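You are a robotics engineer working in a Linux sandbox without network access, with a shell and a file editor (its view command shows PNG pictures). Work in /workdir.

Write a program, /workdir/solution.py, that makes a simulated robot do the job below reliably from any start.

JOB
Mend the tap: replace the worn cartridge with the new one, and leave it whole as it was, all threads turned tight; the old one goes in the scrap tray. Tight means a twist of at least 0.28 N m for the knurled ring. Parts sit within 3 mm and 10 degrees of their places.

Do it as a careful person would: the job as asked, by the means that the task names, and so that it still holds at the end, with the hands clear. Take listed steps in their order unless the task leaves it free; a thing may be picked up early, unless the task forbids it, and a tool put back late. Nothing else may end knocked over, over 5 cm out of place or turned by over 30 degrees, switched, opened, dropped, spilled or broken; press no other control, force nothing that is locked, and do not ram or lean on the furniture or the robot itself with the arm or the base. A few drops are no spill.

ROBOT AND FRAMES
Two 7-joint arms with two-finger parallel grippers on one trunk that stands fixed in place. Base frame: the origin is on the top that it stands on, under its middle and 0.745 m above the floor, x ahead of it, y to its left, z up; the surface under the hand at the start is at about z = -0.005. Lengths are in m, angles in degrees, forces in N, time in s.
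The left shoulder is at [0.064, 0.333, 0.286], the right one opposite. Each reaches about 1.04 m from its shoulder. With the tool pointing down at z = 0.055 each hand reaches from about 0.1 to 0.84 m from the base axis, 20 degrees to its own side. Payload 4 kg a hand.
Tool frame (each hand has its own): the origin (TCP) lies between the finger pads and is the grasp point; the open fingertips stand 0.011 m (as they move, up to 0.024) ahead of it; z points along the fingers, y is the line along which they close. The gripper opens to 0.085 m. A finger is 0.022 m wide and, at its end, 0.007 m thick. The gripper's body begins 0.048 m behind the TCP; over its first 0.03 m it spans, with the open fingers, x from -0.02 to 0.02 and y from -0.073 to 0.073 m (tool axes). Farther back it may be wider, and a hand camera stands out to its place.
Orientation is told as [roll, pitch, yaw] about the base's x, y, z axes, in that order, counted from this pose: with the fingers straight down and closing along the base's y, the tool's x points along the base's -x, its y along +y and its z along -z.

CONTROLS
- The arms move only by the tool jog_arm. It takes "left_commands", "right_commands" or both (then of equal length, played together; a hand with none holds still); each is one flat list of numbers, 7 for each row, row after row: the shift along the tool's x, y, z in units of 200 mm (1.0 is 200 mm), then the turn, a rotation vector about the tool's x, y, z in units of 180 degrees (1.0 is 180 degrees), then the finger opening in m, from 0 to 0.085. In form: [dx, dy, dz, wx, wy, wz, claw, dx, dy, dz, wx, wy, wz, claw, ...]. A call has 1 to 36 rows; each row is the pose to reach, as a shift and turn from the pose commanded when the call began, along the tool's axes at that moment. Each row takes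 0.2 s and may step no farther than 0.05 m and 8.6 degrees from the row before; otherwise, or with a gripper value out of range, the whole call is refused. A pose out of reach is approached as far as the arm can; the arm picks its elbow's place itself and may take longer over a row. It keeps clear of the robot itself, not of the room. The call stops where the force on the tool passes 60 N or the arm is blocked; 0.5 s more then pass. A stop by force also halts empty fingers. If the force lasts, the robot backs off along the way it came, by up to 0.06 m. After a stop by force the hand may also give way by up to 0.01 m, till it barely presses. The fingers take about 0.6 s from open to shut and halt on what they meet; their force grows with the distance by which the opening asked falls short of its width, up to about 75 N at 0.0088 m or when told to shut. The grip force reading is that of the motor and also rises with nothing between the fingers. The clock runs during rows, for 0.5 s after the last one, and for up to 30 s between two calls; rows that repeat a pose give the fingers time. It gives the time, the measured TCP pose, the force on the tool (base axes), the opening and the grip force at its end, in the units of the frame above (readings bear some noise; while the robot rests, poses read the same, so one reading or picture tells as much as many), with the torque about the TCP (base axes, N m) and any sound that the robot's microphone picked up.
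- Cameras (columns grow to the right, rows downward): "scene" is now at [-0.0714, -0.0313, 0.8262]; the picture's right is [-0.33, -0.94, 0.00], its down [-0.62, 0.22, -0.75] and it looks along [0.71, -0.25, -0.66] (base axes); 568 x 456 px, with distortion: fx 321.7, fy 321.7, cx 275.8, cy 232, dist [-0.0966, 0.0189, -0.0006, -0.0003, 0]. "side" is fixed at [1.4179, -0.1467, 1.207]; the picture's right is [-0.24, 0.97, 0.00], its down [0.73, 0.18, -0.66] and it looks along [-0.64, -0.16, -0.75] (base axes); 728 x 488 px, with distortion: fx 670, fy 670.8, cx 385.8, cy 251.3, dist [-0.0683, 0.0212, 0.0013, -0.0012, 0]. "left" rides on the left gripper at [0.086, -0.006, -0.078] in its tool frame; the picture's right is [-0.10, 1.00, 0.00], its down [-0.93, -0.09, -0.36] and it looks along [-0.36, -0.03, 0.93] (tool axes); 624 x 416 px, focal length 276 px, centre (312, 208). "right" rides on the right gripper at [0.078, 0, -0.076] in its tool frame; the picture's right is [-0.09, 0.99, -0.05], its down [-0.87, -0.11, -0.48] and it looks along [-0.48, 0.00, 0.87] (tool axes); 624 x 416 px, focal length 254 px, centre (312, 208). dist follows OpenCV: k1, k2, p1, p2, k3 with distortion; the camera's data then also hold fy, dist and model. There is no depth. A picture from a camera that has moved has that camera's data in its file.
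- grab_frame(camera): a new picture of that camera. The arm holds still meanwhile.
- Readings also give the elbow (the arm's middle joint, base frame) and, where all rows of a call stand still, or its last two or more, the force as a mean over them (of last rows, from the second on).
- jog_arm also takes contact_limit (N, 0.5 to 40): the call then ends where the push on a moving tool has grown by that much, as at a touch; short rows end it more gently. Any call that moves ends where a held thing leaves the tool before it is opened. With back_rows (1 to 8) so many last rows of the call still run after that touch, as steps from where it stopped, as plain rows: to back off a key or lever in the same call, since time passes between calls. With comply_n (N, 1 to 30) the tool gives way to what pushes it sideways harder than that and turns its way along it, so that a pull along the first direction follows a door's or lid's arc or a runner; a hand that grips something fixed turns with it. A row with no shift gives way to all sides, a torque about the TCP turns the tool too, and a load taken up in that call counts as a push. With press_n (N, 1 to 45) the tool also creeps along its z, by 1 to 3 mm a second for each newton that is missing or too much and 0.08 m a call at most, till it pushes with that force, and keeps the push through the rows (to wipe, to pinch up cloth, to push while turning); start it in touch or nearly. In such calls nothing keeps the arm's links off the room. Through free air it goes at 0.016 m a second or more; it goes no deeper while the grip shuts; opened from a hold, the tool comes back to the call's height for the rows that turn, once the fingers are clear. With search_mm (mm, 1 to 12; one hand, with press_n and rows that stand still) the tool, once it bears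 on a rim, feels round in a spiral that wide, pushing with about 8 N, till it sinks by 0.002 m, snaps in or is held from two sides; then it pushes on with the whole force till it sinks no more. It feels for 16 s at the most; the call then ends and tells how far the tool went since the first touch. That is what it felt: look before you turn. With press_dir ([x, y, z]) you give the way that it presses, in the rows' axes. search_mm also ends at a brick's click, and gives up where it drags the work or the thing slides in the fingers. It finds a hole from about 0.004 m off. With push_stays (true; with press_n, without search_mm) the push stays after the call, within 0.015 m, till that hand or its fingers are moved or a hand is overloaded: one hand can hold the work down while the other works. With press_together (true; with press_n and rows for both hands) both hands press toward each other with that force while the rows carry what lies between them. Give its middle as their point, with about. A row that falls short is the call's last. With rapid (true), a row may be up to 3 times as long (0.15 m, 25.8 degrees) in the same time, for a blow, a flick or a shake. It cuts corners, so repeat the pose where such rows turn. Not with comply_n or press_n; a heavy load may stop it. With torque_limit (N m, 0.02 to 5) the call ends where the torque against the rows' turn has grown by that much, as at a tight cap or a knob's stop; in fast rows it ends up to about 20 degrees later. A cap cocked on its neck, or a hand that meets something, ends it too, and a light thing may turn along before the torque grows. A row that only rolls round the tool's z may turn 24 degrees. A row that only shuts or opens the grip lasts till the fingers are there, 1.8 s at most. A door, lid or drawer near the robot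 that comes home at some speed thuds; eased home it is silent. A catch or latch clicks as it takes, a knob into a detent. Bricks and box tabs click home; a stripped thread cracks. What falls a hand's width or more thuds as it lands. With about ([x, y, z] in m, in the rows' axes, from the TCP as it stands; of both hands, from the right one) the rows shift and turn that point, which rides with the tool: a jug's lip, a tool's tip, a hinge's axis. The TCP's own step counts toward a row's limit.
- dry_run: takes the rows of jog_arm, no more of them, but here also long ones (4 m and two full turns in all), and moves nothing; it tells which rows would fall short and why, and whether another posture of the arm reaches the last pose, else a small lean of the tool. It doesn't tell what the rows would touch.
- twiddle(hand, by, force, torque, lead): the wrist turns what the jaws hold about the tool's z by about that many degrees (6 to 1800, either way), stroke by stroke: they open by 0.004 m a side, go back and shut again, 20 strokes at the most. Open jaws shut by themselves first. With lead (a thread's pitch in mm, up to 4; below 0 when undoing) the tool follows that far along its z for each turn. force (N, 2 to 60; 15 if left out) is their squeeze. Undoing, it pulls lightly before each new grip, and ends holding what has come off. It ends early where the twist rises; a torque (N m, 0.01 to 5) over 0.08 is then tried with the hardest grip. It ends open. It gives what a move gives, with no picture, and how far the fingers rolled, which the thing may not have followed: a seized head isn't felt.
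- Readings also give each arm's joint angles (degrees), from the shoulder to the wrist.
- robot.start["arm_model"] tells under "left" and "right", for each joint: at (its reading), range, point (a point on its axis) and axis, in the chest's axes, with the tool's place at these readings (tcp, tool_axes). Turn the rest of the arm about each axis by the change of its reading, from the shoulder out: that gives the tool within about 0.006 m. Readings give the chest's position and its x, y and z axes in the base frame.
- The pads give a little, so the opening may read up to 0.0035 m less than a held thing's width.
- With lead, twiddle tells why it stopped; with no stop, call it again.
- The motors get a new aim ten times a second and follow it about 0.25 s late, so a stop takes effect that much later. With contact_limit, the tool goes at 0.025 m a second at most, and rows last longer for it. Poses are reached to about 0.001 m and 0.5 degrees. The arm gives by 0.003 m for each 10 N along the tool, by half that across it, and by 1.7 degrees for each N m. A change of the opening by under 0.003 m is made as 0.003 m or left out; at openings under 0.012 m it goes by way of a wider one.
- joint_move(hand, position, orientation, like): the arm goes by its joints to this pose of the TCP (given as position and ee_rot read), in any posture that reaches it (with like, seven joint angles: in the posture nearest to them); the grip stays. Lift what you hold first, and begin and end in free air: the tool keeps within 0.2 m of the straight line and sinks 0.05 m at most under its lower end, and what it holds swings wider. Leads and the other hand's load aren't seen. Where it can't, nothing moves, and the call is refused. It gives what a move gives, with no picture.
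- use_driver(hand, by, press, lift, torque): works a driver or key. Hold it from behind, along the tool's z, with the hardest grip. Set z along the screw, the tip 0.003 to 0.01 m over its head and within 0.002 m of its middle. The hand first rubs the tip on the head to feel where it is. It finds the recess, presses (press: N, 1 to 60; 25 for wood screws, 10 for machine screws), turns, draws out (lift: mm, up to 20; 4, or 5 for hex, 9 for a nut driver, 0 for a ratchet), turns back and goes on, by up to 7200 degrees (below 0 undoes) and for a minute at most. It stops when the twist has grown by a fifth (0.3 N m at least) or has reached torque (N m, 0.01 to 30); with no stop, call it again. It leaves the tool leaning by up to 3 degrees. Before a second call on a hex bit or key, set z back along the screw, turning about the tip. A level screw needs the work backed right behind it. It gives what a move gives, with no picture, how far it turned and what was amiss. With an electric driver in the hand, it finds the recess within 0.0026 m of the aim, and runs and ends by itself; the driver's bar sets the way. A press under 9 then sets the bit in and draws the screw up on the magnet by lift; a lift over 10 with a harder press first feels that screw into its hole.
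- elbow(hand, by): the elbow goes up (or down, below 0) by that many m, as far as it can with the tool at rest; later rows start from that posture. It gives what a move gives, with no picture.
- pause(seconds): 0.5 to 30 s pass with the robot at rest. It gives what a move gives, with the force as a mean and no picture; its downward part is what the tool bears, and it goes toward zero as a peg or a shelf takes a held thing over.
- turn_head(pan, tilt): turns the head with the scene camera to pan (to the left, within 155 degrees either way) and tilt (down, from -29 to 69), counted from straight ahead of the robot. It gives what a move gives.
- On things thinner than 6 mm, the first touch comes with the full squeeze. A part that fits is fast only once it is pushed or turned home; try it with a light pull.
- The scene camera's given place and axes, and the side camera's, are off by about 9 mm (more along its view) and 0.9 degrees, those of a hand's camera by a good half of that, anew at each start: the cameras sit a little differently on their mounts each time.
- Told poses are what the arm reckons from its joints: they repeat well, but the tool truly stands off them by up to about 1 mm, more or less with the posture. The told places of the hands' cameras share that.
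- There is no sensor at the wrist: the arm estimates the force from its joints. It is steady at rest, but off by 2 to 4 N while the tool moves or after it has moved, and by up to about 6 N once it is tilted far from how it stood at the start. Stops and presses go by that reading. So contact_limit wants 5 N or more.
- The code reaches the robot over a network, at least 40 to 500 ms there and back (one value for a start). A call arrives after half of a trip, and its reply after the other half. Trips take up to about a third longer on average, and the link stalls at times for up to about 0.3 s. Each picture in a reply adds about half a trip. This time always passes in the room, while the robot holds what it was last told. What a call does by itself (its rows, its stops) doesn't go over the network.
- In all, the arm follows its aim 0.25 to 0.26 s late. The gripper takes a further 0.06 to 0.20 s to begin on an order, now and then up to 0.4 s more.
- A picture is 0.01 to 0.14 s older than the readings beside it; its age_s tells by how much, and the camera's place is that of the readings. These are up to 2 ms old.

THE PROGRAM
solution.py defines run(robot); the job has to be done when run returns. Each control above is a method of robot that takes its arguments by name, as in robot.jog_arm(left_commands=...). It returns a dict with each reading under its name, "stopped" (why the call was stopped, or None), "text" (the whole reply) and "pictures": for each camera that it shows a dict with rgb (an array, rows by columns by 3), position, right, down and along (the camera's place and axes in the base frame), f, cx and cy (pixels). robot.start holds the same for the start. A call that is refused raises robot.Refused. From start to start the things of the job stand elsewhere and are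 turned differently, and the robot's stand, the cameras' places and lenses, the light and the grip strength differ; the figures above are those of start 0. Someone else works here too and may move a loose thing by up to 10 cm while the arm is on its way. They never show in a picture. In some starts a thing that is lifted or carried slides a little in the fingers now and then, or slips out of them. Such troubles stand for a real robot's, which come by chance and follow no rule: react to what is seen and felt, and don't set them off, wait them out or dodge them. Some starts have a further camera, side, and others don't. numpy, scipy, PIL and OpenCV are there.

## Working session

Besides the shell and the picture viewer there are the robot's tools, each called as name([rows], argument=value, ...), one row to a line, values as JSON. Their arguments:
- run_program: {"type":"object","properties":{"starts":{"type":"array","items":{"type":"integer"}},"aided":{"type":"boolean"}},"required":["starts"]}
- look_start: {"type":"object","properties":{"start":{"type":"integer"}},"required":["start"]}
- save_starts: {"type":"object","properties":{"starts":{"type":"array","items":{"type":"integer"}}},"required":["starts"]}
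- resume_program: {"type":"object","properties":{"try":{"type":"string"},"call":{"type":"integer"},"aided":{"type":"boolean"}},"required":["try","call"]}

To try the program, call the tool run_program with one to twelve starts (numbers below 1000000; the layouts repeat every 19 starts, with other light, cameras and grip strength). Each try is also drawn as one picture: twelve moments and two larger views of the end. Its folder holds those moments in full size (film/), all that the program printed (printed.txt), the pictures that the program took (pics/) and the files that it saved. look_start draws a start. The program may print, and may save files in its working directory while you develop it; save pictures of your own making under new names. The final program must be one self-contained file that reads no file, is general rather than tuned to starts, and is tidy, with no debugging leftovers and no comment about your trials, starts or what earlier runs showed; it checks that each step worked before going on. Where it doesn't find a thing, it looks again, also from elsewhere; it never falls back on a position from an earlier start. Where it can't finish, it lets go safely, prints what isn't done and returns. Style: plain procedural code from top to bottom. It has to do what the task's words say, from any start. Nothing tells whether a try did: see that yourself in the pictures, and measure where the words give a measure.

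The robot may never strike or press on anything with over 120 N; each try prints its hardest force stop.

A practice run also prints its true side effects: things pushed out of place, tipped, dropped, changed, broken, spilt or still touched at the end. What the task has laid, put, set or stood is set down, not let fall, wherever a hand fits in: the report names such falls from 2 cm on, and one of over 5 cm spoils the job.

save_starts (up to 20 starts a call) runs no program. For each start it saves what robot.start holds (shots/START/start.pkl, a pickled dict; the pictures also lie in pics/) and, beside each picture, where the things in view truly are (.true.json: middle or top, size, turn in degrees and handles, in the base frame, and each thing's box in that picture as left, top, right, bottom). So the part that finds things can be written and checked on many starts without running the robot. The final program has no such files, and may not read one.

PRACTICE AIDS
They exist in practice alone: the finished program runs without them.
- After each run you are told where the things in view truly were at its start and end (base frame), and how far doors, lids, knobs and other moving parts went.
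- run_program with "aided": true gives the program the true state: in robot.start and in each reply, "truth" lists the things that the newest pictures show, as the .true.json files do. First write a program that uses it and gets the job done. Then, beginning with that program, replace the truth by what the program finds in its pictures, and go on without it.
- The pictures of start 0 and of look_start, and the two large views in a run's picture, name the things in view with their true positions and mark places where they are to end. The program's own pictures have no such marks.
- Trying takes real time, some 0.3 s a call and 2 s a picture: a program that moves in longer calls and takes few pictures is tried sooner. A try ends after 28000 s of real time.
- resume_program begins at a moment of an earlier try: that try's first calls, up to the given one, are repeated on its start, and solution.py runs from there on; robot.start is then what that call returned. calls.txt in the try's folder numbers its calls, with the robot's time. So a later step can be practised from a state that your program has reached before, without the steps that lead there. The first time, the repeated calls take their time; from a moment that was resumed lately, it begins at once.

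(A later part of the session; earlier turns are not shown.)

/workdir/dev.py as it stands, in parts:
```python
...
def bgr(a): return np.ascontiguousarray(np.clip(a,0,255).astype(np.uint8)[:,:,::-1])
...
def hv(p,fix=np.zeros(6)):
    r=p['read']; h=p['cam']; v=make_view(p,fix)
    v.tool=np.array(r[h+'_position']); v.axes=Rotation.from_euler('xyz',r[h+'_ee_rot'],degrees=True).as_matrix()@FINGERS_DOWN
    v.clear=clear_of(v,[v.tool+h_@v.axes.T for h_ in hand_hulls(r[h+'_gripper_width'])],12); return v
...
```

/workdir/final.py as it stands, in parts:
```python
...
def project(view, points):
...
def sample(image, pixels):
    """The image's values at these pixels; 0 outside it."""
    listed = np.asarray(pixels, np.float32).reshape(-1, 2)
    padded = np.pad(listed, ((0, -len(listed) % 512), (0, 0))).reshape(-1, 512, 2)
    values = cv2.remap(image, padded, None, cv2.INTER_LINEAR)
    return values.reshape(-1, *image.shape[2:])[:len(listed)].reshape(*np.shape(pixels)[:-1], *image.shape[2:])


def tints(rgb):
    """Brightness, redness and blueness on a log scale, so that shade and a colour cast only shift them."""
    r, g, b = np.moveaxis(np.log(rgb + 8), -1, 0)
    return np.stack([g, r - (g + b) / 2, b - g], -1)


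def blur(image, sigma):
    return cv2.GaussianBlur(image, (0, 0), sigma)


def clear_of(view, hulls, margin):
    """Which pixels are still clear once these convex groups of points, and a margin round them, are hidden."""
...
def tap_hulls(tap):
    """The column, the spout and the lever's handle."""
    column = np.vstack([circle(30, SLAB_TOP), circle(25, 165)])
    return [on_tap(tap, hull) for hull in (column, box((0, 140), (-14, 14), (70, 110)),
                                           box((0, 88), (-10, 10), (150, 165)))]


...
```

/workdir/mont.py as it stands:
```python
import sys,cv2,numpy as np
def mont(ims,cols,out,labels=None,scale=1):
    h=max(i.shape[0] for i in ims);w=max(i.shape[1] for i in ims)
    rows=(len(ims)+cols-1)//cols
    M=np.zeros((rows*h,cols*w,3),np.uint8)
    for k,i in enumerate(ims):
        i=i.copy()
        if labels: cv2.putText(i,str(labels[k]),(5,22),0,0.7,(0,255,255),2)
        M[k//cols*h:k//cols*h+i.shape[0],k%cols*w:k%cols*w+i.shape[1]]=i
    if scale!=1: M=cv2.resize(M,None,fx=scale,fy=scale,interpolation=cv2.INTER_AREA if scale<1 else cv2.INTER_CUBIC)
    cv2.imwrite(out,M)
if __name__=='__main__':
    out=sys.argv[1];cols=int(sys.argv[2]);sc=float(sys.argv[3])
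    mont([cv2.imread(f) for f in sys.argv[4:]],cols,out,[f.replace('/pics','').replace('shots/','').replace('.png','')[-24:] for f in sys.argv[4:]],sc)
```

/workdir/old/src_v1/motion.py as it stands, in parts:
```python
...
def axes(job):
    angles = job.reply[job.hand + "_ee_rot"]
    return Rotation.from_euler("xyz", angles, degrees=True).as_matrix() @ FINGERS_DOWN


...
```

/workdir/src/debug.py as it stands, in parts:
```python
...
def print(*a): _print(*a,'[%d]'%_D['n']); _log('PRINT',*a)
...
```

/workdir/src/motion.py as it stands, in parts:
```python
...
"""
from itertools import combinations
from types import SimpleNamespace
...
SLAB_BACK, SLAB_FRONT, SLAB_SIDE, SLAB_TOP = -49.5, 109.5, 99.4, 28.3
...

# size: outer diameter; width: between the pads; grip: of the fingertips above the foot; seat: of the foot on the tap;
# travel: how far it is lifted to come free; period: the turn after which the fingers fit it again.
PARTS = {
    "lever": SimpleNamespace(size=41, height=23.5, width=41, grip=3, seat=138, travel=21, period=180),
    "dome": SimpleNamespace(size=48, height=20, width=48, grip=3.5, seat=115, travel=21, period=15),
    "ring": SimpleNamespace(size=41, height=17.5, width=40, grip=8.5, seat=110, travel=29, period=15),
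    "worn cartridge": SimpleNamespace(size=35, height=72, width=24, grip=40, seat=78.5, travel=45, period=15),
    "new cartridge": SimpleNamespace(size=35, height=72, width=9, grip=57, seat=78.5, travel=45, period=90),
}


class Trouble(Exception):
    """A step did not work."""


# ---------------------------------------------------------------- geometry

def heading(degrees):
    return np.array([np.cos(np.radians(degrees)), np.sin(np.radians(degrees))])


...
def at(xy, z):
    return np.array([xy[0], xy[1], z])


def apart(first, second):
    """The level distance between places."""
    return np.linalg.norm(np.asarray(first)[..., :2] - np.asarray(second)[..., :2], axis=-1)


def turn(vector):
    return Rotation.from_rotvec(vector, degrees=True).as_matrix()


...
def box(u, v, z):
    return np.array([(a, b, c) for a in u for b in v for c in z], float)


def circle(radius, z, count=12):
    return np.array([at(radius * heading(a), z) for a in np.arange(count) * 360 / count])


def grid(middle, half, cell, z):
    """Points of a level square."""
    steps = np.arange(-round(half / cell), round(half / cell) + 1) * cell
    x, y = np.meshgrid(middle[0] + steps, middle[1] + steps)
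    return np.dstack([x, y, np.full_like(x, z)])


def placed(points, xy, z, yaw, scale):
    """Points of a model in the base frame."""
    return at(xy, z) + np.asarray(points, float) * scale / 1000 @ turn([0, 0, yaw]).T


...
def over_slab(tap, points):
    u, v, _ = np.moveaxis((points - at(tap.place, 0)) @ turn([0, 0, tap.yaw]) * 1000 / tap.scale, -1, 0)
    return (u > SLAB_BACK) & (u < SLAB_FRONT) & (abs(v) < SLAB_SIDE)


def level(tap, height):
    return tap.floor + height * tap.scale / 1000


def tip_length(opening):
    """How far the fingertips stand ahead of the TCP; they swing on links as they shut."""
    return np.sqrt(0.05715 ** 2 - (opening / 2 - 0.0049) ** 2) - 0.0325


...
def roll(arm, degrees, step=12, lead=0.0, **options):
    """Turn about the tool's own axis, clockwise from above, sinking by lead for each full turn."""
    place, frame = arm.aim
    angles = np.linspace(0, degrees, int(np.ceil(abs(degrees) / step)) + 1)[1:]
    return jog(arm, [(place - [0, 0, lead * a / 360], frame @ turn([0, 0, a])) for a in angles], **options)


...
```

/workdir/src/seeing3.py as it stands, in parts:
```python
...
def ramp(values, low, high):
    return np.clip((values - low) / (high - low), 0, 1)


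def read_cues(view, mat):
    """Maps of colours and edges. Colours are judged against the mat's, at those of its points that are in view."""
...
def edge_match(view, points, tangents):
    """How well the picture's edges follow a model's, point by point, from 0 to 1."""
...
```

View /workdir/tmp/m.png

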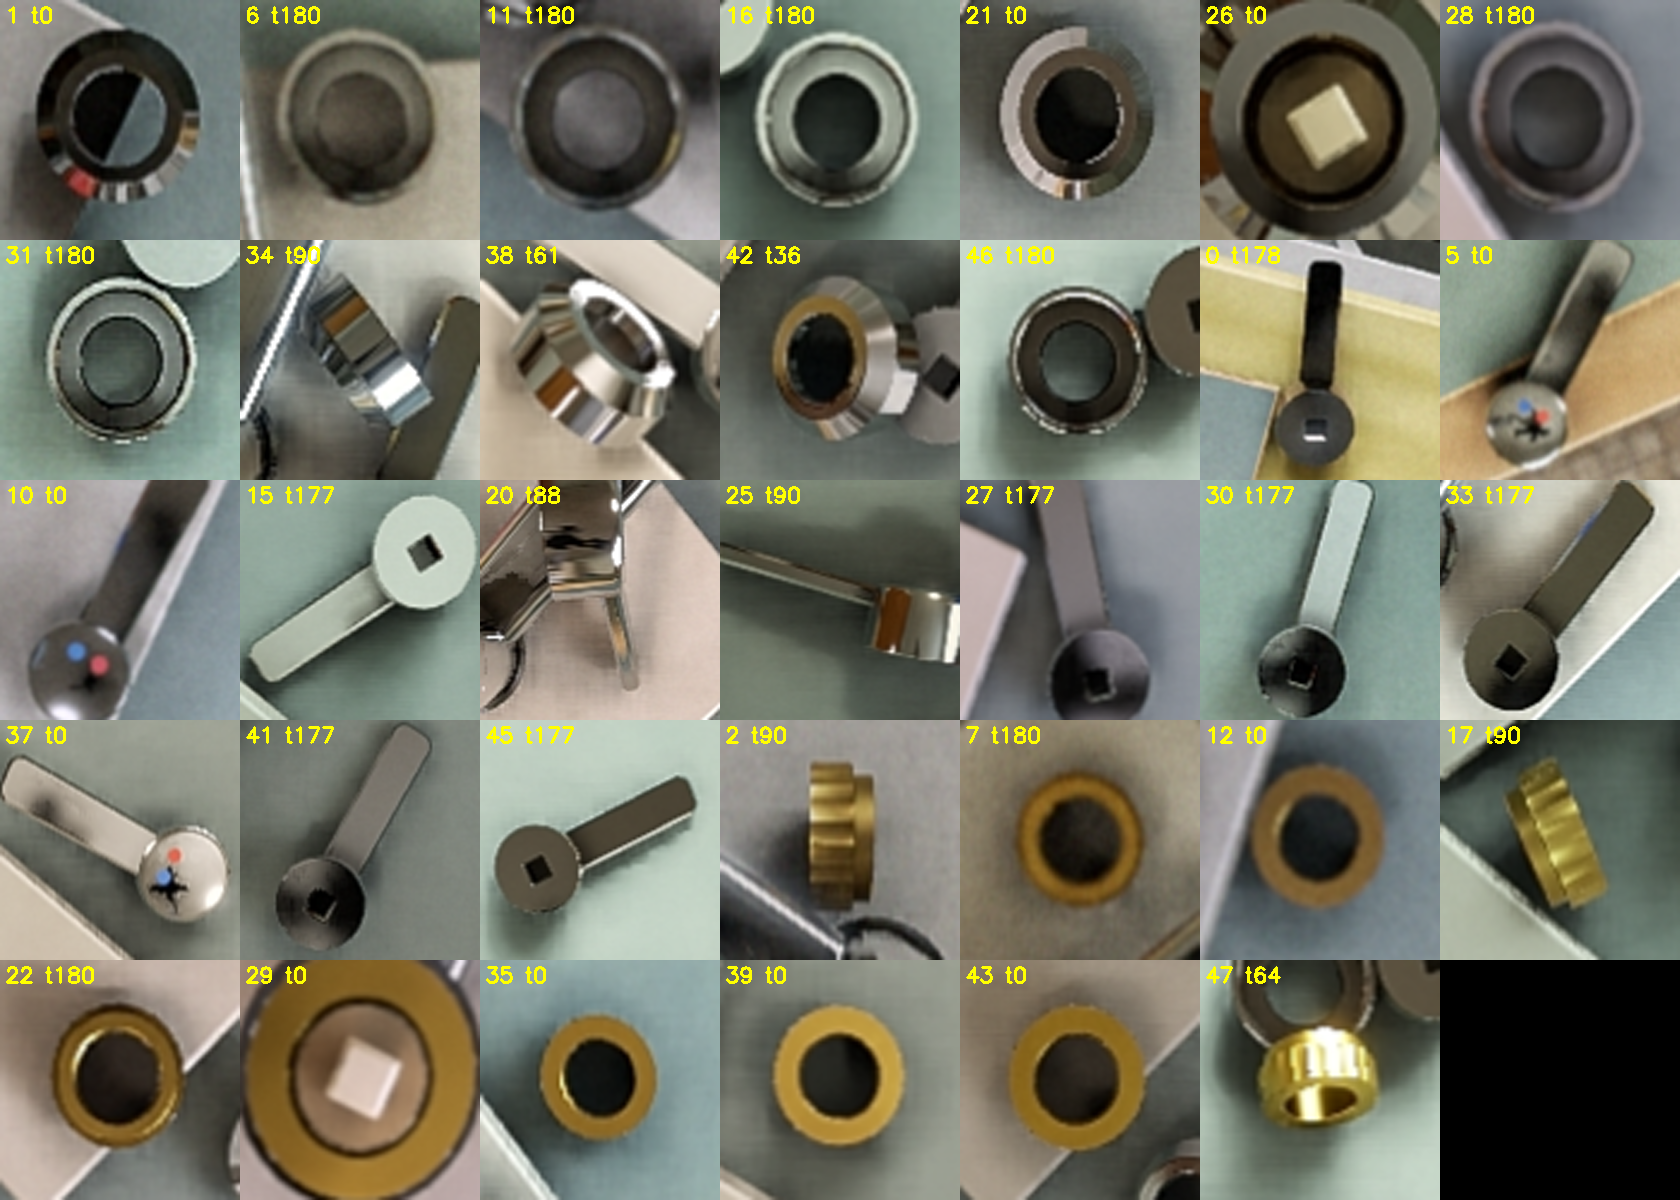

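```bash
cd /workdir && cat > src/seeing4.py <<'E'


# ---------------------------------------------------------------- finding a part that lies anyhow

def handle_points(u, v, z):
    """Points of the lever's handle, with z counted from its sloping middle."""
    points = box(u, v, z)
    return points + np.outer(17 + 0.11 * points[:, 0], [0, 0, 1])


def skin(name):
    """Points on a part's edges and round faces: each with the way its line runs and the normals on either side."""
    section, rows, none = np.array(PARTS[name].section, float), [], np.zeros(3)
    for first, second in zip(section, np.roll(section, -1, 0)):
        for point in circle(first[0], first[1], int(np.pi * first[0])) if first[0] else ():
            rows.append((point, np.cross([0, 0, 1 / first[0]], point), none, none))
        length = np.linalg.norm(second - first)
        out, up = (second - first) / length
        for angle in range(0, 360, 10) if up and first[0] else ():
            normals = [at(up * heading(angle + side), -out) for side in (-5, 5)]
            rows += [(at(r * heading(angle), z), at(out * heading(angle), up), *normals)
                     for r, z in np.linspace(first, second, int(length / 2) + 2)[1:-1]]
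    if name == "lever":
        rows += [(point, [1, 0, 0.11], none, none) for point in handle_points(range(22, 83, 3), (-10, 10), (-2, 2))]
        rows += [(point, [0, 1, 0], none, none) for point in handle_points([85.5], range(-6, 7, 3), (-2, 2))]
        rows += [(point, [1, 0, 0], none, none) for point in box((-3, -1, 1, 3), (-4.7, 4.7), [0])]
        rows += [(point, [0, 1, 0], none, none) for point in box((-4.7, 4.7), (-3, -1, 1, 3), [0])]
    return np.moveaxis(np.array(rows, np.float32), 1, 0)


@cache
def aspects(name):
    """The lines that a part shows from each of many sides: the sides, points on the lines, their ways and length."""
    points, ways, before, after = skin(name)
    solid = np.zeros((320, 120), np.uint8)
    cv2.fillPoly(solid, [np.int32(np.multiply(PARTS[name].section, 4))], 1)
    solid = cv2.erode(solid, np.ones((5, 5)))
    heights = np.linspace(-1, 1, 500)
    sides = np.array([at(np.sqrt(1 - z * z) * heading(137.5 * i), z) for i, z in enumerate(heights)])
    picks, lengths = [], []
    for side in sides:
        lines = np.flatnonzero((before @ side) * (after @ side) <= 0)
        u, v, z = np.moveaxis(points[lines, None] + np.outer(np.geomspace(1.5, 90, 45), side), -1, 0)
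        hidden = sample(solid, np.dstack([np.hypot(u, v), z]) * 4) > 0
        if name == "lever":
            hidden |= (abs(u - 43) < 42) & (abs(v) < 9.7) & (abs(z - 17 - 0.11 * u) < 2)
        lines = lines[~hidden.any(1)]
        picks.append(lines[np.linspace(0, len(lines) - 1, 90).astype(int)])
        lengths.append(len(lines))
    return cKDTree(sides), (points - middle_of(name))[picks], ways[picks], lengths / np.mean(lengths)


def pose_scores(views, name, middles, frames, scale, stride=1):
    """How well a part's lines, in each of these poses, lie on the edges in the pictures."""
    sides, points, ways, lengths = aspects(name)
    to_base, total = np.swapaxes(frames, 1, 2) * scale / 1000, 0
    for view in views:
        toward = np.einsum("ni,nij->nj", view.place - middles, frames)
        side = sides.query(toward / np.linalg.norm(toward, axis=1, keepdims=True))[1]
        lines = middles[:, None] + points[side, ::stride] @ to_base
        match = edge_match(view, lines, ways[side, ::stride] @ to_base)
        total += (match - sample(view.chance, project(view, lines))).mean(1) * lengths[side]
    return total / len(views)


def softened(view, sigma):
    """A picture with its edges spread out, and with the match that a line gets by chance at each pixel."""
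    edge = view.cues["edge"]
    spread = blur(edge, sigma) * max(1, 0.8 * sigma)
    chance = 0.4 * blur(np.linalg.norm(spread, axis=-1), 8) + 0.1 * view.clear
    return SimpleNamespace(**{**vars(view), "cues": {"edge": spread}, "chance": chance})


def busy_places(views, tap, mat):
    """The places on and near the mat where edges run all ways, the likeliest first."""
    cell = 0.004
    points = grid(tap.place, 0.5, cell, level(tap, 15))
    points[over_slab(tap, points), 2] = level(tap, SLAB_TOP + 15)
    votes = []
    for view in views:
        edge = view.cues["edge"]
        busy = blur(np.linalg.norm(edge, axis=-1), 10) - np.linalg.norm(blur(edge, 10), axis=-1)
        votes.append(sample(np.dstack([busy, blur(view.clear, 10)]), project(view, points)))
    busy, seen = np.moveaxis(np.sum(votes, 0), -1, 0)
    astray = np.where(over_slab(tap, points), 0, cKDTree(mat[:, :2]).query(points[..., :2])[0])
    busy = blur(busy / np.maximum(seen, 1), 1) * ramp(astray, 0.15, 0.02)
    peaks = (busy == ndimage.maximum_filter(busy, 11)) & (busy > 0)
    return points[peaks][np.argsort(-busy[peaks]), :2]


def find_pose(views, name, places, tap, tries):
    """The pose near one of these places in which a part fits the pictures best: its middle, its axes and a score."""
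    luck = np.random.default_rng(0)
    count = tries * len(places)
    tumble = luck.uniform(-45, 45, (count, 2)) * (luck.random((count, 1)) < 0.3)
    angles = np.c_[luck.integers(4, size=count) * 90 + tumble[:, 0], tumble[:, 1], luck.uniform(0, 360, count)]
    frames = Rotation.from_euler("xyz", angles, degrees=True).as_matrix()
    middles = np.c_[np.tile(places, (tries, 1)) + luck.normal(0, 0.011, (count, 2)), np.zeros(count)]
    body = middles[:, None] + (corners(name) - middle_of(name)) * tap.scale / 1000 @ np.swapaxes(frames, 1, 2)
    middles[:, 2] = (level(tap, SLAB_TOP * over_slab(tap, body)) - body[..., 2]).max(1)
    for sigma, stride, kept, rounds in ((2.5, 3, 600, 20), (1.3, 2, 200, 40), (0.5, 1, 50, 120)):
        soft = [softened(view, sigma) for view in views]
        scores = pose_scores(soft, name, middles, frames, tap.scale, stride)
        best = np.argsort(-scores)[:kept]
        middles, frames, scores = middles[best], frames[best], scores[best]
        for _ in range(rounds):
            steps = luck.normal(0, sigma, (kept, 6)) * luck.uniform(0.2, 1.6, (kept, 1)) ** 2
            tried = middles + steps[:, :3] * [0.001, 0.001, 0.002], turn(steps[:, 3:] * 4) @ frames
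            gained = pose_scores(soft, name, *tried, tap.scale, stride)
            better = gained > scores
            middles[better], frames[better], scores[better] = tried[0][better], tried[1][better], gained[better]
    return middles[scores.argmax()], frames[scores.argmax()], scores.max()
E
python3 - <<'E'
s=open('/workdir/src/motion.py').read()
a=s.index('# size: outer diameter'); b=s.index('class Trouble')
s=s[:a]+'''# size: outer diameter; width: between the pads; grip: of the fingertips above the foot; seat: of the foot on the tap;
# travel: how far it is lifted to come free; period: the turn after which the fingers fit it again;
# section: radius and height of the corners of its round body.
CARTRIDGE = [(0, 0), (17.3, 0), (17.3, 30), (12, 30), (12, 52), (5.5, 52), (5.5, 72), (0, 72)]
PARTS = {
    "lever": SimpleNamespace(size=41, height=23.5, width=41, grip=3, seat=138, travel=21, period=180,
                             section=[(0, 0), (20.5, 0), (20.5, 21), (0, 23.5)]),
    "dome": SimpleNamespace(size=48, height=20, width=48, grip=3.5, seat=115, travel=21, period=15,
                            section=[(21.7, 0), (24, 0), (24, 14), (18.2, 20.3), (13, 20.3), (13, 18), (21.7, 14)]),
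    "ring": SimpleNamespace(size=41, height=17.5, width=40, grip=8.5, seat=110, travel=29, period=15,
                            section=[(12.5, 0), (17.3, 0), (17.3, 5.5), (20.2, 5.5), (20.2, 17.6), (12.5, 17.6)]),
    "worn cartridge": SimpleNamespace(size=35, height=72, width=24, grip=40, seat=78.5, travel=45, period=15,
                                      section=CARTRIDGE),
    "new cartridge": SimpleNamespace(size=35, height=72, width=9, grip=57, seat=78.5, travel=45, period=90,
                                     section=CARTRIDGE),
}


'''+s[b:]
s=s.replace("from itertools","from functools import cache\nfrom itertools")
s=s.replace('''def tip_length(''','''def middle_of(name):
    return np.array([0, 0, PARTS[name].height / 2])


def corners(name):
    """Points round the edges of a part."""
    rims = [circle(radius, z) for radius, z in PARTS[name].section if radius]
    return np.vstack(rims + [handle_points(range(25, 90, 10), (-10, 10), (-2, 2))] * (name == "lever"))


def tip_length(''')
open('/workdir/src/motion.py','w').write(s)
E
cat > t15.py <<'E'
from dev import *
from multiprocessing import Pool
cv2.setNumThreads(1)
C=pickle.load(open('tmp/drops.pkl','rb'))
NM={'tap lever':'lever','chrome dome':'dome','knurled ring':'ring','worn cartridge':'worn cartridge','new cartridge':'new cartridge'}
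def prep(c):
    st=pickle.load(open(c['run']+'/state1.pkl','rb')); s=c['fine'][0]['state']; tap=s['tap']
    t=c['T']['mixer tap']; tap.yaw=t['yaw']-90; tap.place=np.array(t['centre'][:2])-0.0352*tap.scale*heading(tap.yaw)
    def mk(p):
        v=hv(p,s['fix']); hulls=tap_hulls(tap)[:2]
        for k,n in NM.items():
            if k in c['T'] and n!=c['name'] and n!='lever': hulls.append(np.array(c['T'][k]['centre'])+circle(0.024,0.008))
        v.clear=clear_of(v,hulls,1); return read_cues(v,st['mat'])
    return tap,st['mat'],[mk(p) for p in c['coarse']],[mk(p) for p in c['fine']]
def err(c,tap,m,f):
    cen=m+f@([32.5,0,2.5] if c['name']=='lever' else [0,0,0])*tap.scale/1000
    return (cen-c['t']['centre'])*1000, np.degrees(np.arccos(f[2,2]))
def one(i):
    c=C[i]; n=c['name']; tap,mat,V,W=prep(c); t0=time.time()
    B=busy_places(V,tap,mat); d=apart(B,c['t']['centre']); ok=np.flatnonzero(d<(0.05 if n=='lever' else 0.03)); rank=ok[0] if len(ok) else -1
    m,f,s=find_pose(V,n,B[:10],tap,5000); e,t=err(c,tap,m,f); t1=time.time()
    near=m[:2] if np.hypot(*e[:2])<20 else B[rank] if rank>=0 else np.array(c['t']['centre'][:2])
    m2,f2,s2=find_pose(V+W,n,[near],tap,20000); e2,t2=err(c,tap,m2,f2)
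    v=W[-1]; q=project(v,c['t']['centre']); r=50 if n=='lever' else 40; q=np.clip(q,0,[623,415]); k=100/r
    im=cv2.resize(cv2.getRectSubPix(bgr(v.rgb),(2*r,2*r),tuple(map(float,q))),(200,200),interpolation=cv2.INTER_CUBIC)
    sd,pts,_,_=aspects(n); tw=(v.place-m2)@f2; 
    for x in project(v,m2+pts[sd.query(tw/np.linalg.norm(tw))[1]]@f2.T*tap.scale/1000): cv2.circle(im,tuple(map(int,(x-q)*k+100)),1,(0,255,0),-1)
    return '%2d %-5s t%3d rank %2d | %.2f e%3.0f t%3.0f | %.2f %s t%3.0f | %.0fs %.0fs'%(i,n[:5],c['t']['tilt'],rank,s,np.linalg.norm(e),t,s2,np.round(e2).astype(int),t2,t1-t0,time.time()-t1),im
if __name__=='__main__':
    I=[int(a) for a in sys.argv[1:]] or sorted((i for i,c in enumerate(C) if c['t']['centre'][2]<0.1),key=lambda i:C[i]['name'])
    for n in PARTS: aspects(n)
    R=Pool(2).map(one,I,1); print('\n'.join(r[0] for r in R)); mont([r[1] for r in R],9,'tmp/m.png',I,1)
E
export OMP_NUM_THREADS=1 OPENBLAS_NUM_THREADS=1; time python3 t15.py
```

```text
 1 dome  t  0 rank  0 | 0.20 e  6 t149 | 0.24 [ 1 -1  0] t  4 | 2s 3s
 6 dome  t180 rank  0 | 0.25 e 94 t 92 | 0.27 [0 0 1] t174 | 2s 3s
11 dome  t180 rank  1 | 0.27 e340 t 72 | 0.22 [0 0 0] t175 | 2s 3s
16 dome  t180 rank  0 | 0.35 e  1 t169 | 0.38 [0 2 2] t176 | 2s 3s
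21 dome  t  0 rank  0 | 0.37 e  2 t  2 | 0.33 [ 0  1 -1] t  4 | 2s 3s
28 dome  t180 rank  0 | 0.33 e  1 t172 | 0.34 [1 0 0] t175 | 2s 3s
31 dome  t180 rank  0 | 0.29 e  4 t162 | 0.35 [0 0 1] t176 | 2s 3s
34 dome  t 90 rank  0 | 0.23 e309 t106 | 0.06 [  1 -25 -25] t 95 | 2s 3s
38 dome  t 61 rank  0 | 0.30 e372 t124 | 0.07 [18 40 13] t 87 | 2s 3s
42 dome  t 36 rank  0 | 0.24 e336 t 69 | 0.21 [0 1 0] t 34 | 2s 3s
46 dome  t180 rank  0 | 0.24 e  2 t175 | 0.30 [0 1 0] t175 | 2s 3s
 0 lever t178 rank  8 | 0.26 e599 t129 | 0.08 [ 82 -38  -3] t104 | 2s 2s
 5 lever t  0 rank  0 | 0.28 e584 t123 | 0.22 [-2  1 -2] t  8 | 2s 2s
10 lever t  0 rank  0 | 0.28 e304 t109 | 0.27 [ 0  1 -2] t  4 | 2s 3s
15 lever t177 rank  0 | 0.22 e371 t107 | 0.42 [ 1  1 -2] t179 | 2s 3s
20 lever t 88 rank  3 | 0.20 e237 t 81 | 0.03 [ -2  19 -12] t 84 | 2s 3s
25 lever t 90 rank  0 | 0.22 e125 t 20 | 0.12 [ 0  6 -1] t 95 | 2s 3s
27 lever t177 rank  0 | 0.32 e169 t 90 | 0.32 [1 0 0] t176 | 2s 3s
30 lever t177 rank  3 | 0.25 e493 t 21 | 0.31 [-2  0 -2] t161 | 2s 3s
33 lever t177 rank  1 | 0.41 e  1 t176 | 0.43 [ 0  0 -1] t175 | 2s 3s
37 lever t  0 rank  1 | 0.29 e400 t 53 | 0.34 [0 1 0] t  7 | 2s 3s
41 lever t177 rank  2 | 0.34 e  2 t174 | 0.37 [ 0  1 -2] t178 | 2s 3s
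45 lever t177 rank  2 | 0.31 e  2 t176 | 0.44 [ 1  1 -2] t178 | 2s 3s
 4 new c t 90 rank  3 | 0.27 e168 t 49 | 0.25 [ 0 -1  1] t 91 | 2s 3s
 9 new c t 90 rank -1 | 0.27 e249 t 16 | 0.13 [-2 -1  0] t 95 | 2s 3s
14 new c t  0 rank  2 | 0.39 e116 t 40 | 0.30 [-1  0  0] t  3 | 2s 3s
19 new c t  0 rank  0 | 0.30 e  4 t  2 | 0.31 [-2  1  1] t  3 | 2s 3s
24 new c t  0 rank  0 | 0.32 e  2 t  0 | 0.33 [ 1  2 -1] t  2 | 2s 3s
32 new c t 90 rank  2 | 0.29 e498 t 34 | 0.21 [-1  0  0] t 90 | 2s 3s
36 new c t 90 rank -1 | 0.37 e 65 t 12 | 0.29 [ 0 -1  1] t 89 | 2s 3s
40 new c t 90 rank  3 | 0.23 e181 t 55 | 0.17 [ 1  0 -2] t 90 | 2s 3s
49 new c t 90 rank  2 | 0.43 e210 t 51 | 0.34 [-1  0  2] t 92 | 2s 3s
 2 ring  t 90 rank  0 | 0.24 e129 t148 | 0.12 [0 1 0] t 87 | 2s 3s
 7 ring  t180 rank  0 | 0.41 e  3 t168 | 0.47 [0 0 1] t176 | 2s 3s
12 ring  t  0 rank  1 | 0.38 e  8 t160 | 0.39 [1 0 7] t165 | 2s 2s
17 ring  t 90 rank  0 | 0.28 e362 t 71 | 0.17 [1 1 0] t 90 | 2s 3s
22 ring  t180 rank  0 | 0.43 e  1 t176 | 0.51 [ 0  1 -1] t176 | 2s 2s
35 ring  t  0 rank  0 | 0.53 e  6 t158 | 0.53 [0 0 3] t175 | 2s 2s
39 ring  t  0 rank  0 | 0.47 e  5 t158 | 0.45 [1 0 5] t166 | 2s 2s
43 ring  t  0 rank  0 | 0.44 e  5 t160 | 0.44 [0 2 3] t167 | 2s 2s
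47 ring  t 64 rank  0 | 0.30 e256 t 89 | 0.15 [0 1 0] t 65 | 2s 3s
18 worn  t  0 rank  0 | 0.29 e247 t 50 | 0.25 [ 0 -1  1] t  1 | 2s 2s
23 worn  t 90 rank  3 | 0.42 e362 t  6 | 0.13 [ 0 -1 -2] t 91 | 2s 3s
44 worn  t 90 rank -1 | 0.26 e334 t 52 | 0.08 [ 0 -1 -1] t 91 | 2s 3s
48 worn  t 90 rank  0 | 0.36 e 20 t  5 | 0.16 [ 1 -1  0] t 91 | 2s 3s
real	1m51.865s
user	3m21.802s
sys	0m13.003s
```

View /workdir/tmp/m.png

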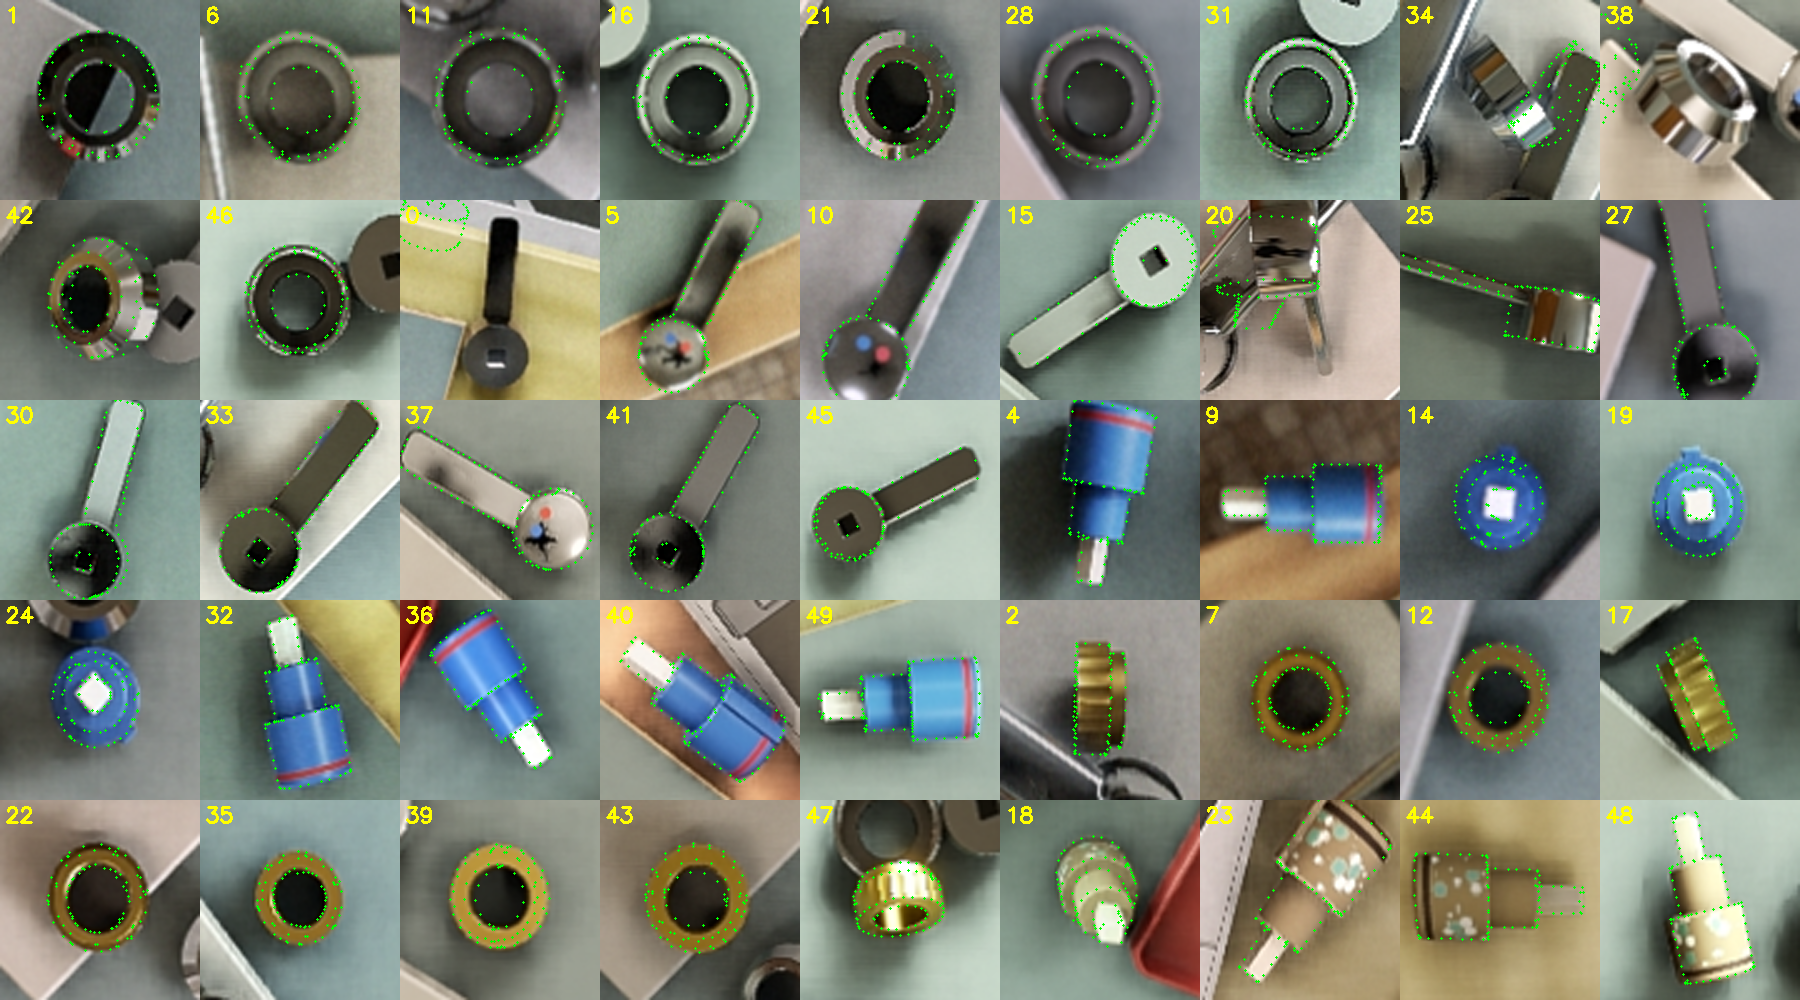

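```bash
cd /workdir && python3 - <<'E'
s=open('src/seeing4.py').read()
s=s.replace('''        lines = lines[~hidden.any(1)]
''','''        lines = lines[~hidden.any(1)]
        crowded = cKDTree(np.cross(points[lines], side)).query_ball_point(np.cross(points[lines], side), 1.9)
        kept = np.ones(len(lines), bool)
        for i, near in enumerate(crowded):
            kept[i] = kept[near].sum() == 1
        lines = lines[kept]
''')
s=s.replace("lengths / np.mean(lengths)","np.sqrt(lengths / np.mean(lengths))")
i=s.index('def find_pose')
s=s[:i]+'''def find_pose(views, name, places, tap, tries):
    """The pose near one of these places in which a part fits the pictures best: a score, its middle and its axes."""
    luck, count, found = np.random.default_rng(0), tries * len(places), []
    stages = [(sigma, stride, kept, rounds, [softened(view, sigma) for view in views])
              for sigma, stride, kept, rounds in ((2.5, 3, 300, 15), (1.3, 2, 100, 30), (0.5, 1, 20, 80))]
    rests = [(0, 0), (180, -3), (90, 8), (-90, 8)] if name == "lever" else [(0, 0), (180, 0), (90, 0)]
    for rest in rests + [None]:
        tilts = np.tile(rest, (count, 1)) if rest else luck.uniform(-1, 1, (count, 2)) * [180, 45]
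        frames = Rotation.from_euler("xyz", np.c_[tilts, luck.uniform(0, 360, count)], degrees=True).as_matrix()
        middles = np.c_[np.tile(places, (tries, 1)) + luck.normal(0, 0.013, (count, 2)), np.zeros(count)]
        middles[:, 2] = -air_under(tap, name, middles, frames)
        freedom = [0.001, 0.001, 0.0015] + ([0, 0, 4] if rest else [4, 4, 4])
        for sigma, stride, kept, rounds, soft in stages:
            scores = pose_scores(soft, name, middles, frames, tap, stride)
            best = np.argsort(-scores)[:kept]
            middles, frames, scores = middles[best], frames[best], scores[best]
            for _ in range(rounds):
                steps = luck.normal(0, sigma, (kept, 6)) * luck.uniform(0.2, 1.6, (kept, 1)) ** 2 * freedom
                tried = middles + steps[:, :3], turn(steps[:, 3:]) @ frames
                gained = pose_scores(soft, name, *tried, tap, stride)
                better = gained > scores
                middles[better], frames[better], scores[better] = tried[0][better], tried[1][better], gained[better]
        found.append((scores.max() * (1 if rest else 0.85), middles[scores.argmax()], frames[scores.argmax()]))
    DEV[:] = [f[0] for f in found]
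    return max(found, key=lambda fit: fit[0])
DEV=[]
'''
s=s.replace('''def pose_scores(views, name, middles, frames, scale, stride=1):''','''def air_under(tap, name, middles, frames):
    """How far a part in each of these poses would have to sink to meet the slab or the mat."""
    body = middles[:, None] + (corners(name) - middle_of(name)) * tap.scale / 1000 @ np.swapaxes(frames, 1, 2)
    return (body[..., 2] - level(tap, SLAB_TOP * over_slab(tap, body))).min(1)


def pose_scores(views, name, middles, frames, tap, stride):''').replace("1, 2) * scale / 1000","1, 2) * tap.scale / 1000")
open('src/seeing4.py','w').write(s)
s=open('t15.py').read()
s=s.replace("""        v.clear=clear_of(v,hulls,1); return""","""        if c['name']!='lever':
            t=c['T']['tap lever']; hulls.append(LV[c['run']][0]+circle(0.021,0.008)); hulls.append(LV[c['run']][0]+(handle_points((20,85),(-10,10),(-2,2))-middle_of('lever'))@LV[c['run']][1].T/1000)
        tr=st['loose']['tray']; hulls.append(placed(box(*[(-x*500,x*500) for x in tr.sides],(0,22)),tr.place,tap.floor,tr.yaw,1))
        v.clear=clear_of(v,hulls,2); return""")
s=s.replace("def prep","LV=pickle.load(open('tmp/lv.pkl','rb')) if os.path.exists('tmp/lv.pkl') else {}\ndef prep")
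s=s.replace("m,f,s=find_pose(V,n,B[:10],tap,5000)","s,m,f=find_pose(V,n,B[:10],tap,2000)").replace("m2,f2,s2=find_pose(V+W,n,[near],tap,20000)","s2,m2,f2=find_pose(V+W,n,[near],tap,10000)")
s=s.replace("| %.0fs %.0fs'","| %.0fs %.0fs %s'").replace("time.time()-t1),im","time.time()-t1,np.round(DEV,2)),im,(m2,f2)")
s+="    LV.update({C[i]['run']:r[2] for i,r in zip(I,R) if C[i]['name']=='lever'}); pickle.dump(LV,open('tmp/lv.pkl','wb')); pickle.dump({i:r[2] for i,r in zip(I,R)},open('tmp/poses.pkl','wb'))\n"
open('t15.py','w').write(s)
E
export OMP_NUM_THREADS=1 OPENBLAS_NUM_THREADS=1; python3 t15.py 0 5 10 15 20 25 27 30 33 37 41 45 >/dev/null; time python3 t15.py
```

```text
 1 dome  t  0 rank  0 | 0.30 e  1 t  0 | 0.32 [ 1  0 -1] t  0 | 3s 4s [0.32 0.25 0.08 0.26]
 6 dome  t180 rank  0 | 0.28 e  2 t180 | 0.31 [-1  0 -1] t180 | 3s 4s [0.28 0.31 0.07 0.3 ]
11 dome  t180 rank  0 | 0.20 e  1 t162 | 0.25 [ 0  0 -6] t169 | 3s 4s [0.22 0.24 0.07 0.25]
16 dome  t180 rank  0 | 0.43 e  1 t180 | 0.50 [0 1 0] t180 | 3s 4s [0.41 0.5  0.09 0.45]
21 dome  t  0 rank  0 | 0.45 e  1 t  0 | 0.46 [ 1  1 -1] tnan | 3s 4s [0.46 0.27 0.11 0.39]
28 dome  t180 rank  0 | 0.46 e  1 t180 | 0.41 [1 0 1] t180 | 3s 4s [0.38 0.41 0.1  0.41]
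31 dome  t180 rank  0 | 0.40 e  3 t180 | 0.40 [ 0  0 -1] t180 | 3s 4s [0.33 0.4  0.11 0.36]
34 dome  t 90 rank  0 | 0.19 e373 t 44 | 0.09 [ 0 -4 18] t 62 | 3s 4s [0.02 0.02 0.08 0.09]
38 dome  t 61 rank  0 | 0.18 e329 t133 | 0.08 [24 28 11] t 90 | 3s 4s [0.04 0.   0.08 0.06]
42 dome  t 36 rank  0 | 0.19 e249 t 90 | 0.16 [0 1 0] t 36 | 3s 4s [0.08 0.07 0.11 0.16]
46 dome  t180 rank  0 | 0.28 e507 t 90 | 0.33 [0 2 1] t180 | 3s 4s [0.31 0.33 0.11 0.32]
 0 lever t178 rank  5 | 0.22 e493 t124 | 0.13 [ 97 -23 -17] t 90 | 3s 3s [0.04 0.07 0.13 0.12 0.1 ]
 5 lever t  0 rank  0 | 0.27 e176 t106 | 0.30 [-1  0 -1] t  0 | 3s 5s [0.3  0.16 0.13 0.13 0.21]
10 lever t  0 rank  0 | 0.27 e 73 t 90 | 0.35 [ 0  0 -2] t  0 | 3s 5s [0.35 0.15 0.14 0.14 0.3 ]
15 lever t177 rank  0 | 0.37 e  2 t177 | 0.50 [0 1 0] t177 | 3s 5s [0.34 0.5  0.19 0.23 0.36]
20 lever t 88 rank  0 | 0.24 e316 t 90 | 0.09 [ 55  32 -31] t 90 | 3s 5s [0.04 0.04 0.09 0.06 0.07]
25 lever t 90 rank  0 | 0.18 e211 t106 | 0.20 [-2  0 -2] t 90 | 3s 4s [0.08 0.11 0.2  0.16 0.17]
27 lever t177 rank  0 | 0.36 e  0 t177 | 0.39 [ 1 -1 -1] t177 | 3s 4s [0.24 0.39 0.18 0.18 0.33]
30 lever t177 rank  1 | 0.23 e137 t177 | 0.33 [-1  0 -1] t177 | 3s 4s [0.23 0.33 0.19 0.18 0.29]
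33 lever t177 rank  0 | 0.43 e  1 t177 | 0.45 [ 0  0 -1] t177 | 3s 4s [0.25 0.45 0.21 0.22 0.36]
37 lever t  0 rank  1 | 0.44 e  2 t  0 | 0.44 [ 0  0 -2] t  0 | 3s 4s [0.44 0.21 0.18 0.16 0.35]
41 lever t177 rank  0 | 0.34 e  3 t177 | 0.40 [ 0  2 -1] t177 | 3s 4s [0.26 0.4  0.15 0.17 0.29]
45 lever t177 rank  0 | 0.33 e  2 t177 | 0.47 [ 1  1 -1] t177 | 3s 4s [0.28 0.47 0.19 0.18 0.41]
 4 new c t 90 rank  1 | 0.22 e  2 t 90 | 0.22 [ 0 -1  1] t 90 | 3s 4s [0.03 0.05 0.22 0.2 ]
 9 new c t 90 rank -1 | 0.22 e646 t 72 | 0.13 [-17 -23   6] t 93 | 3s 4s [-0.01 -0.02  0.12  0.13]
14 new c t  0 rank  0 | 0.46 e  2 t  0 | 0.50 [-1 -1 -1] t  0 | 3s 4s [0.5  0.26 0.12 0.41]
19 new c t  0 rank  0 | 0.34 e  4 t  0 | 0.42 [-1  2  0] t  0 | 3s 4s [0.42 0.23 0.08 0.37]
24 new c t  0 rank  0 | 0.46 e  3 t  0 | 0.47 [ 1  1 -1] t  0 | 3s 4s [0.47 0.21 0.08 0.4 ]
32 new c t 90 rank  1 | 0.26 e475 t 76 | 0.21 [0 0 1] t 90 | 3s 4s [0.03 0.07 0.21 0.19]
36 new c t 90 rank  0 | 0.22 e 25 t 90 | 0.18 [25  0 -5] t 90 | 3s 4s [0.05 0.08 0.18 0.18]
40 new c t 90 rank  1 | 0.22 e 17 t132 | 0.18 [10 28 -4] t 90 | 3s 4s [ 0.01 -0.    0.18  0.17]
49 new c t 90 rank  1 | 0.40 e  2 t 90 | 0.37 [-1  0  2] t 90 | 3s 4s [0.06 0.18 0.37 0.36]
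 2 ring  t 90 rank  0 | 0.17 e287 t143 | 0.11 [ 8 -6  8] t 90 | 3s 4s [0.03 0.03 0.11 0.1 ]
 7 ring  t180 rank  0 | 0.52 e  1 tnan | 0.57 [0 0 1] t180 | 3s 4s [0.45 0.57 0.12 0.51]
12 ring  t  0 rank  0 | 0.49 e  1 t  0 | 0.53 [0 0 0] t  0 | 3s 4s [0.53 0.43 0.1  0.5 ]
17 ring  t 90 rank  0 | 0.18 e442 t 23 | 0.15 [-1  1  0] t 90 | 3s 4s [0.06 0.02 0.15 0.12]
22 ring  t180 rank  0 | 0.58 e  1 t180 | 0.59 [0 1 0] t180 | 3s 4s [0.47 0.59 0.13 0.53]
35 ring  t  0 rank  0 | 0.71 e  2 t180 | 0.68 [ 0  0 -1] t  0 | 3s 4s [0.68 0.66 0.16 0.62]
39 ring  t  0 rank  0 | 0.65 e  1 t  0 | 0.68 [1 0 0] tnan | 3s 4s [0.68 0.53 0.15 0.62]
43 ring  t  0 rank  0 | 0.64 e  2 t  0 | 0.64 [ 0  1 -1] t  0 | 3s 4s [0.64 0.53 0.14 0.59]
47 ring  t 64 rank  0 | 0.32 e480 t 90 | 0.17 [ 16  25 -19] t 90 | 3s 4s [0.1  0.14 0.17 0.16]
18 worn  t  0 rank  0 | 0.25 e  4 t  0 | 0.26 [0 0 3] t  0 | 3s 3s [0.26 0.17 0.11 0.21]
23 worn  t 90 rank  0 | 0.20 e469 t 71 | 0.18 [ 0 -1 -3] t 90 | 3s 4s [0.01 0.02 0.18 0.13]
44 worn  t 90 rank -1 | 0.18 e479 t 81 | 0.15 [ 1  0 -3] t 92 | 3s 4s [ 0.02 -0.01  0.14  0.15]
48 worn  t 90 rank  0 | 0.18 e350 t 90 | 0.17 [-16  -2  -1] t 95 | 3s 4s [0.1  0.1  0.15 0.17]/workdir/t15.py:21: RuntimeWarning: invalid value encountered in arccos
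  return (cen-c['t']['centre'])*1000, np.degrees(np.arccos(f[2,2]))
/workdir/t15.py:21: RuntimeWarning: invalid value encountered in arccos
  return (cen-c['t']['centre'])*1000, np.degrees(np.arccos(f[2,2]))

real	2m41.011s
user	4m59.523s
sys	0m10.444s
```

```bash
cd /workdir && cat > t16.py <<'E'
from t15 import *
ims=[];lab=[]
for i in (34,38,0,20,25,2,44,6):
    c=C[i]; tap,mat,V,W=prep(c); v=W[-1]
    off=tints(blur(v.rgb,0.7))-tints(np.float32(cv2.medianBlur(np.uint8(v.rgb),91)))
    F=np.maximum(ramp(np.linalg.norm(off*[1,3,3],axis=-1),0.25,0.55),np.linalg.norm(v.cues['edge'],axis=-1))*v.clear
    ims+=[bgr(v.rgb*(0.5+0.5*v.clear[...,None])),bgr(np.dstack([F*255]*3))]; lab+=[i,i]
mont(ims,4,'tmp/m.png',lab,0.7)
E
python3 t16.py
```

```text
(no output)
```

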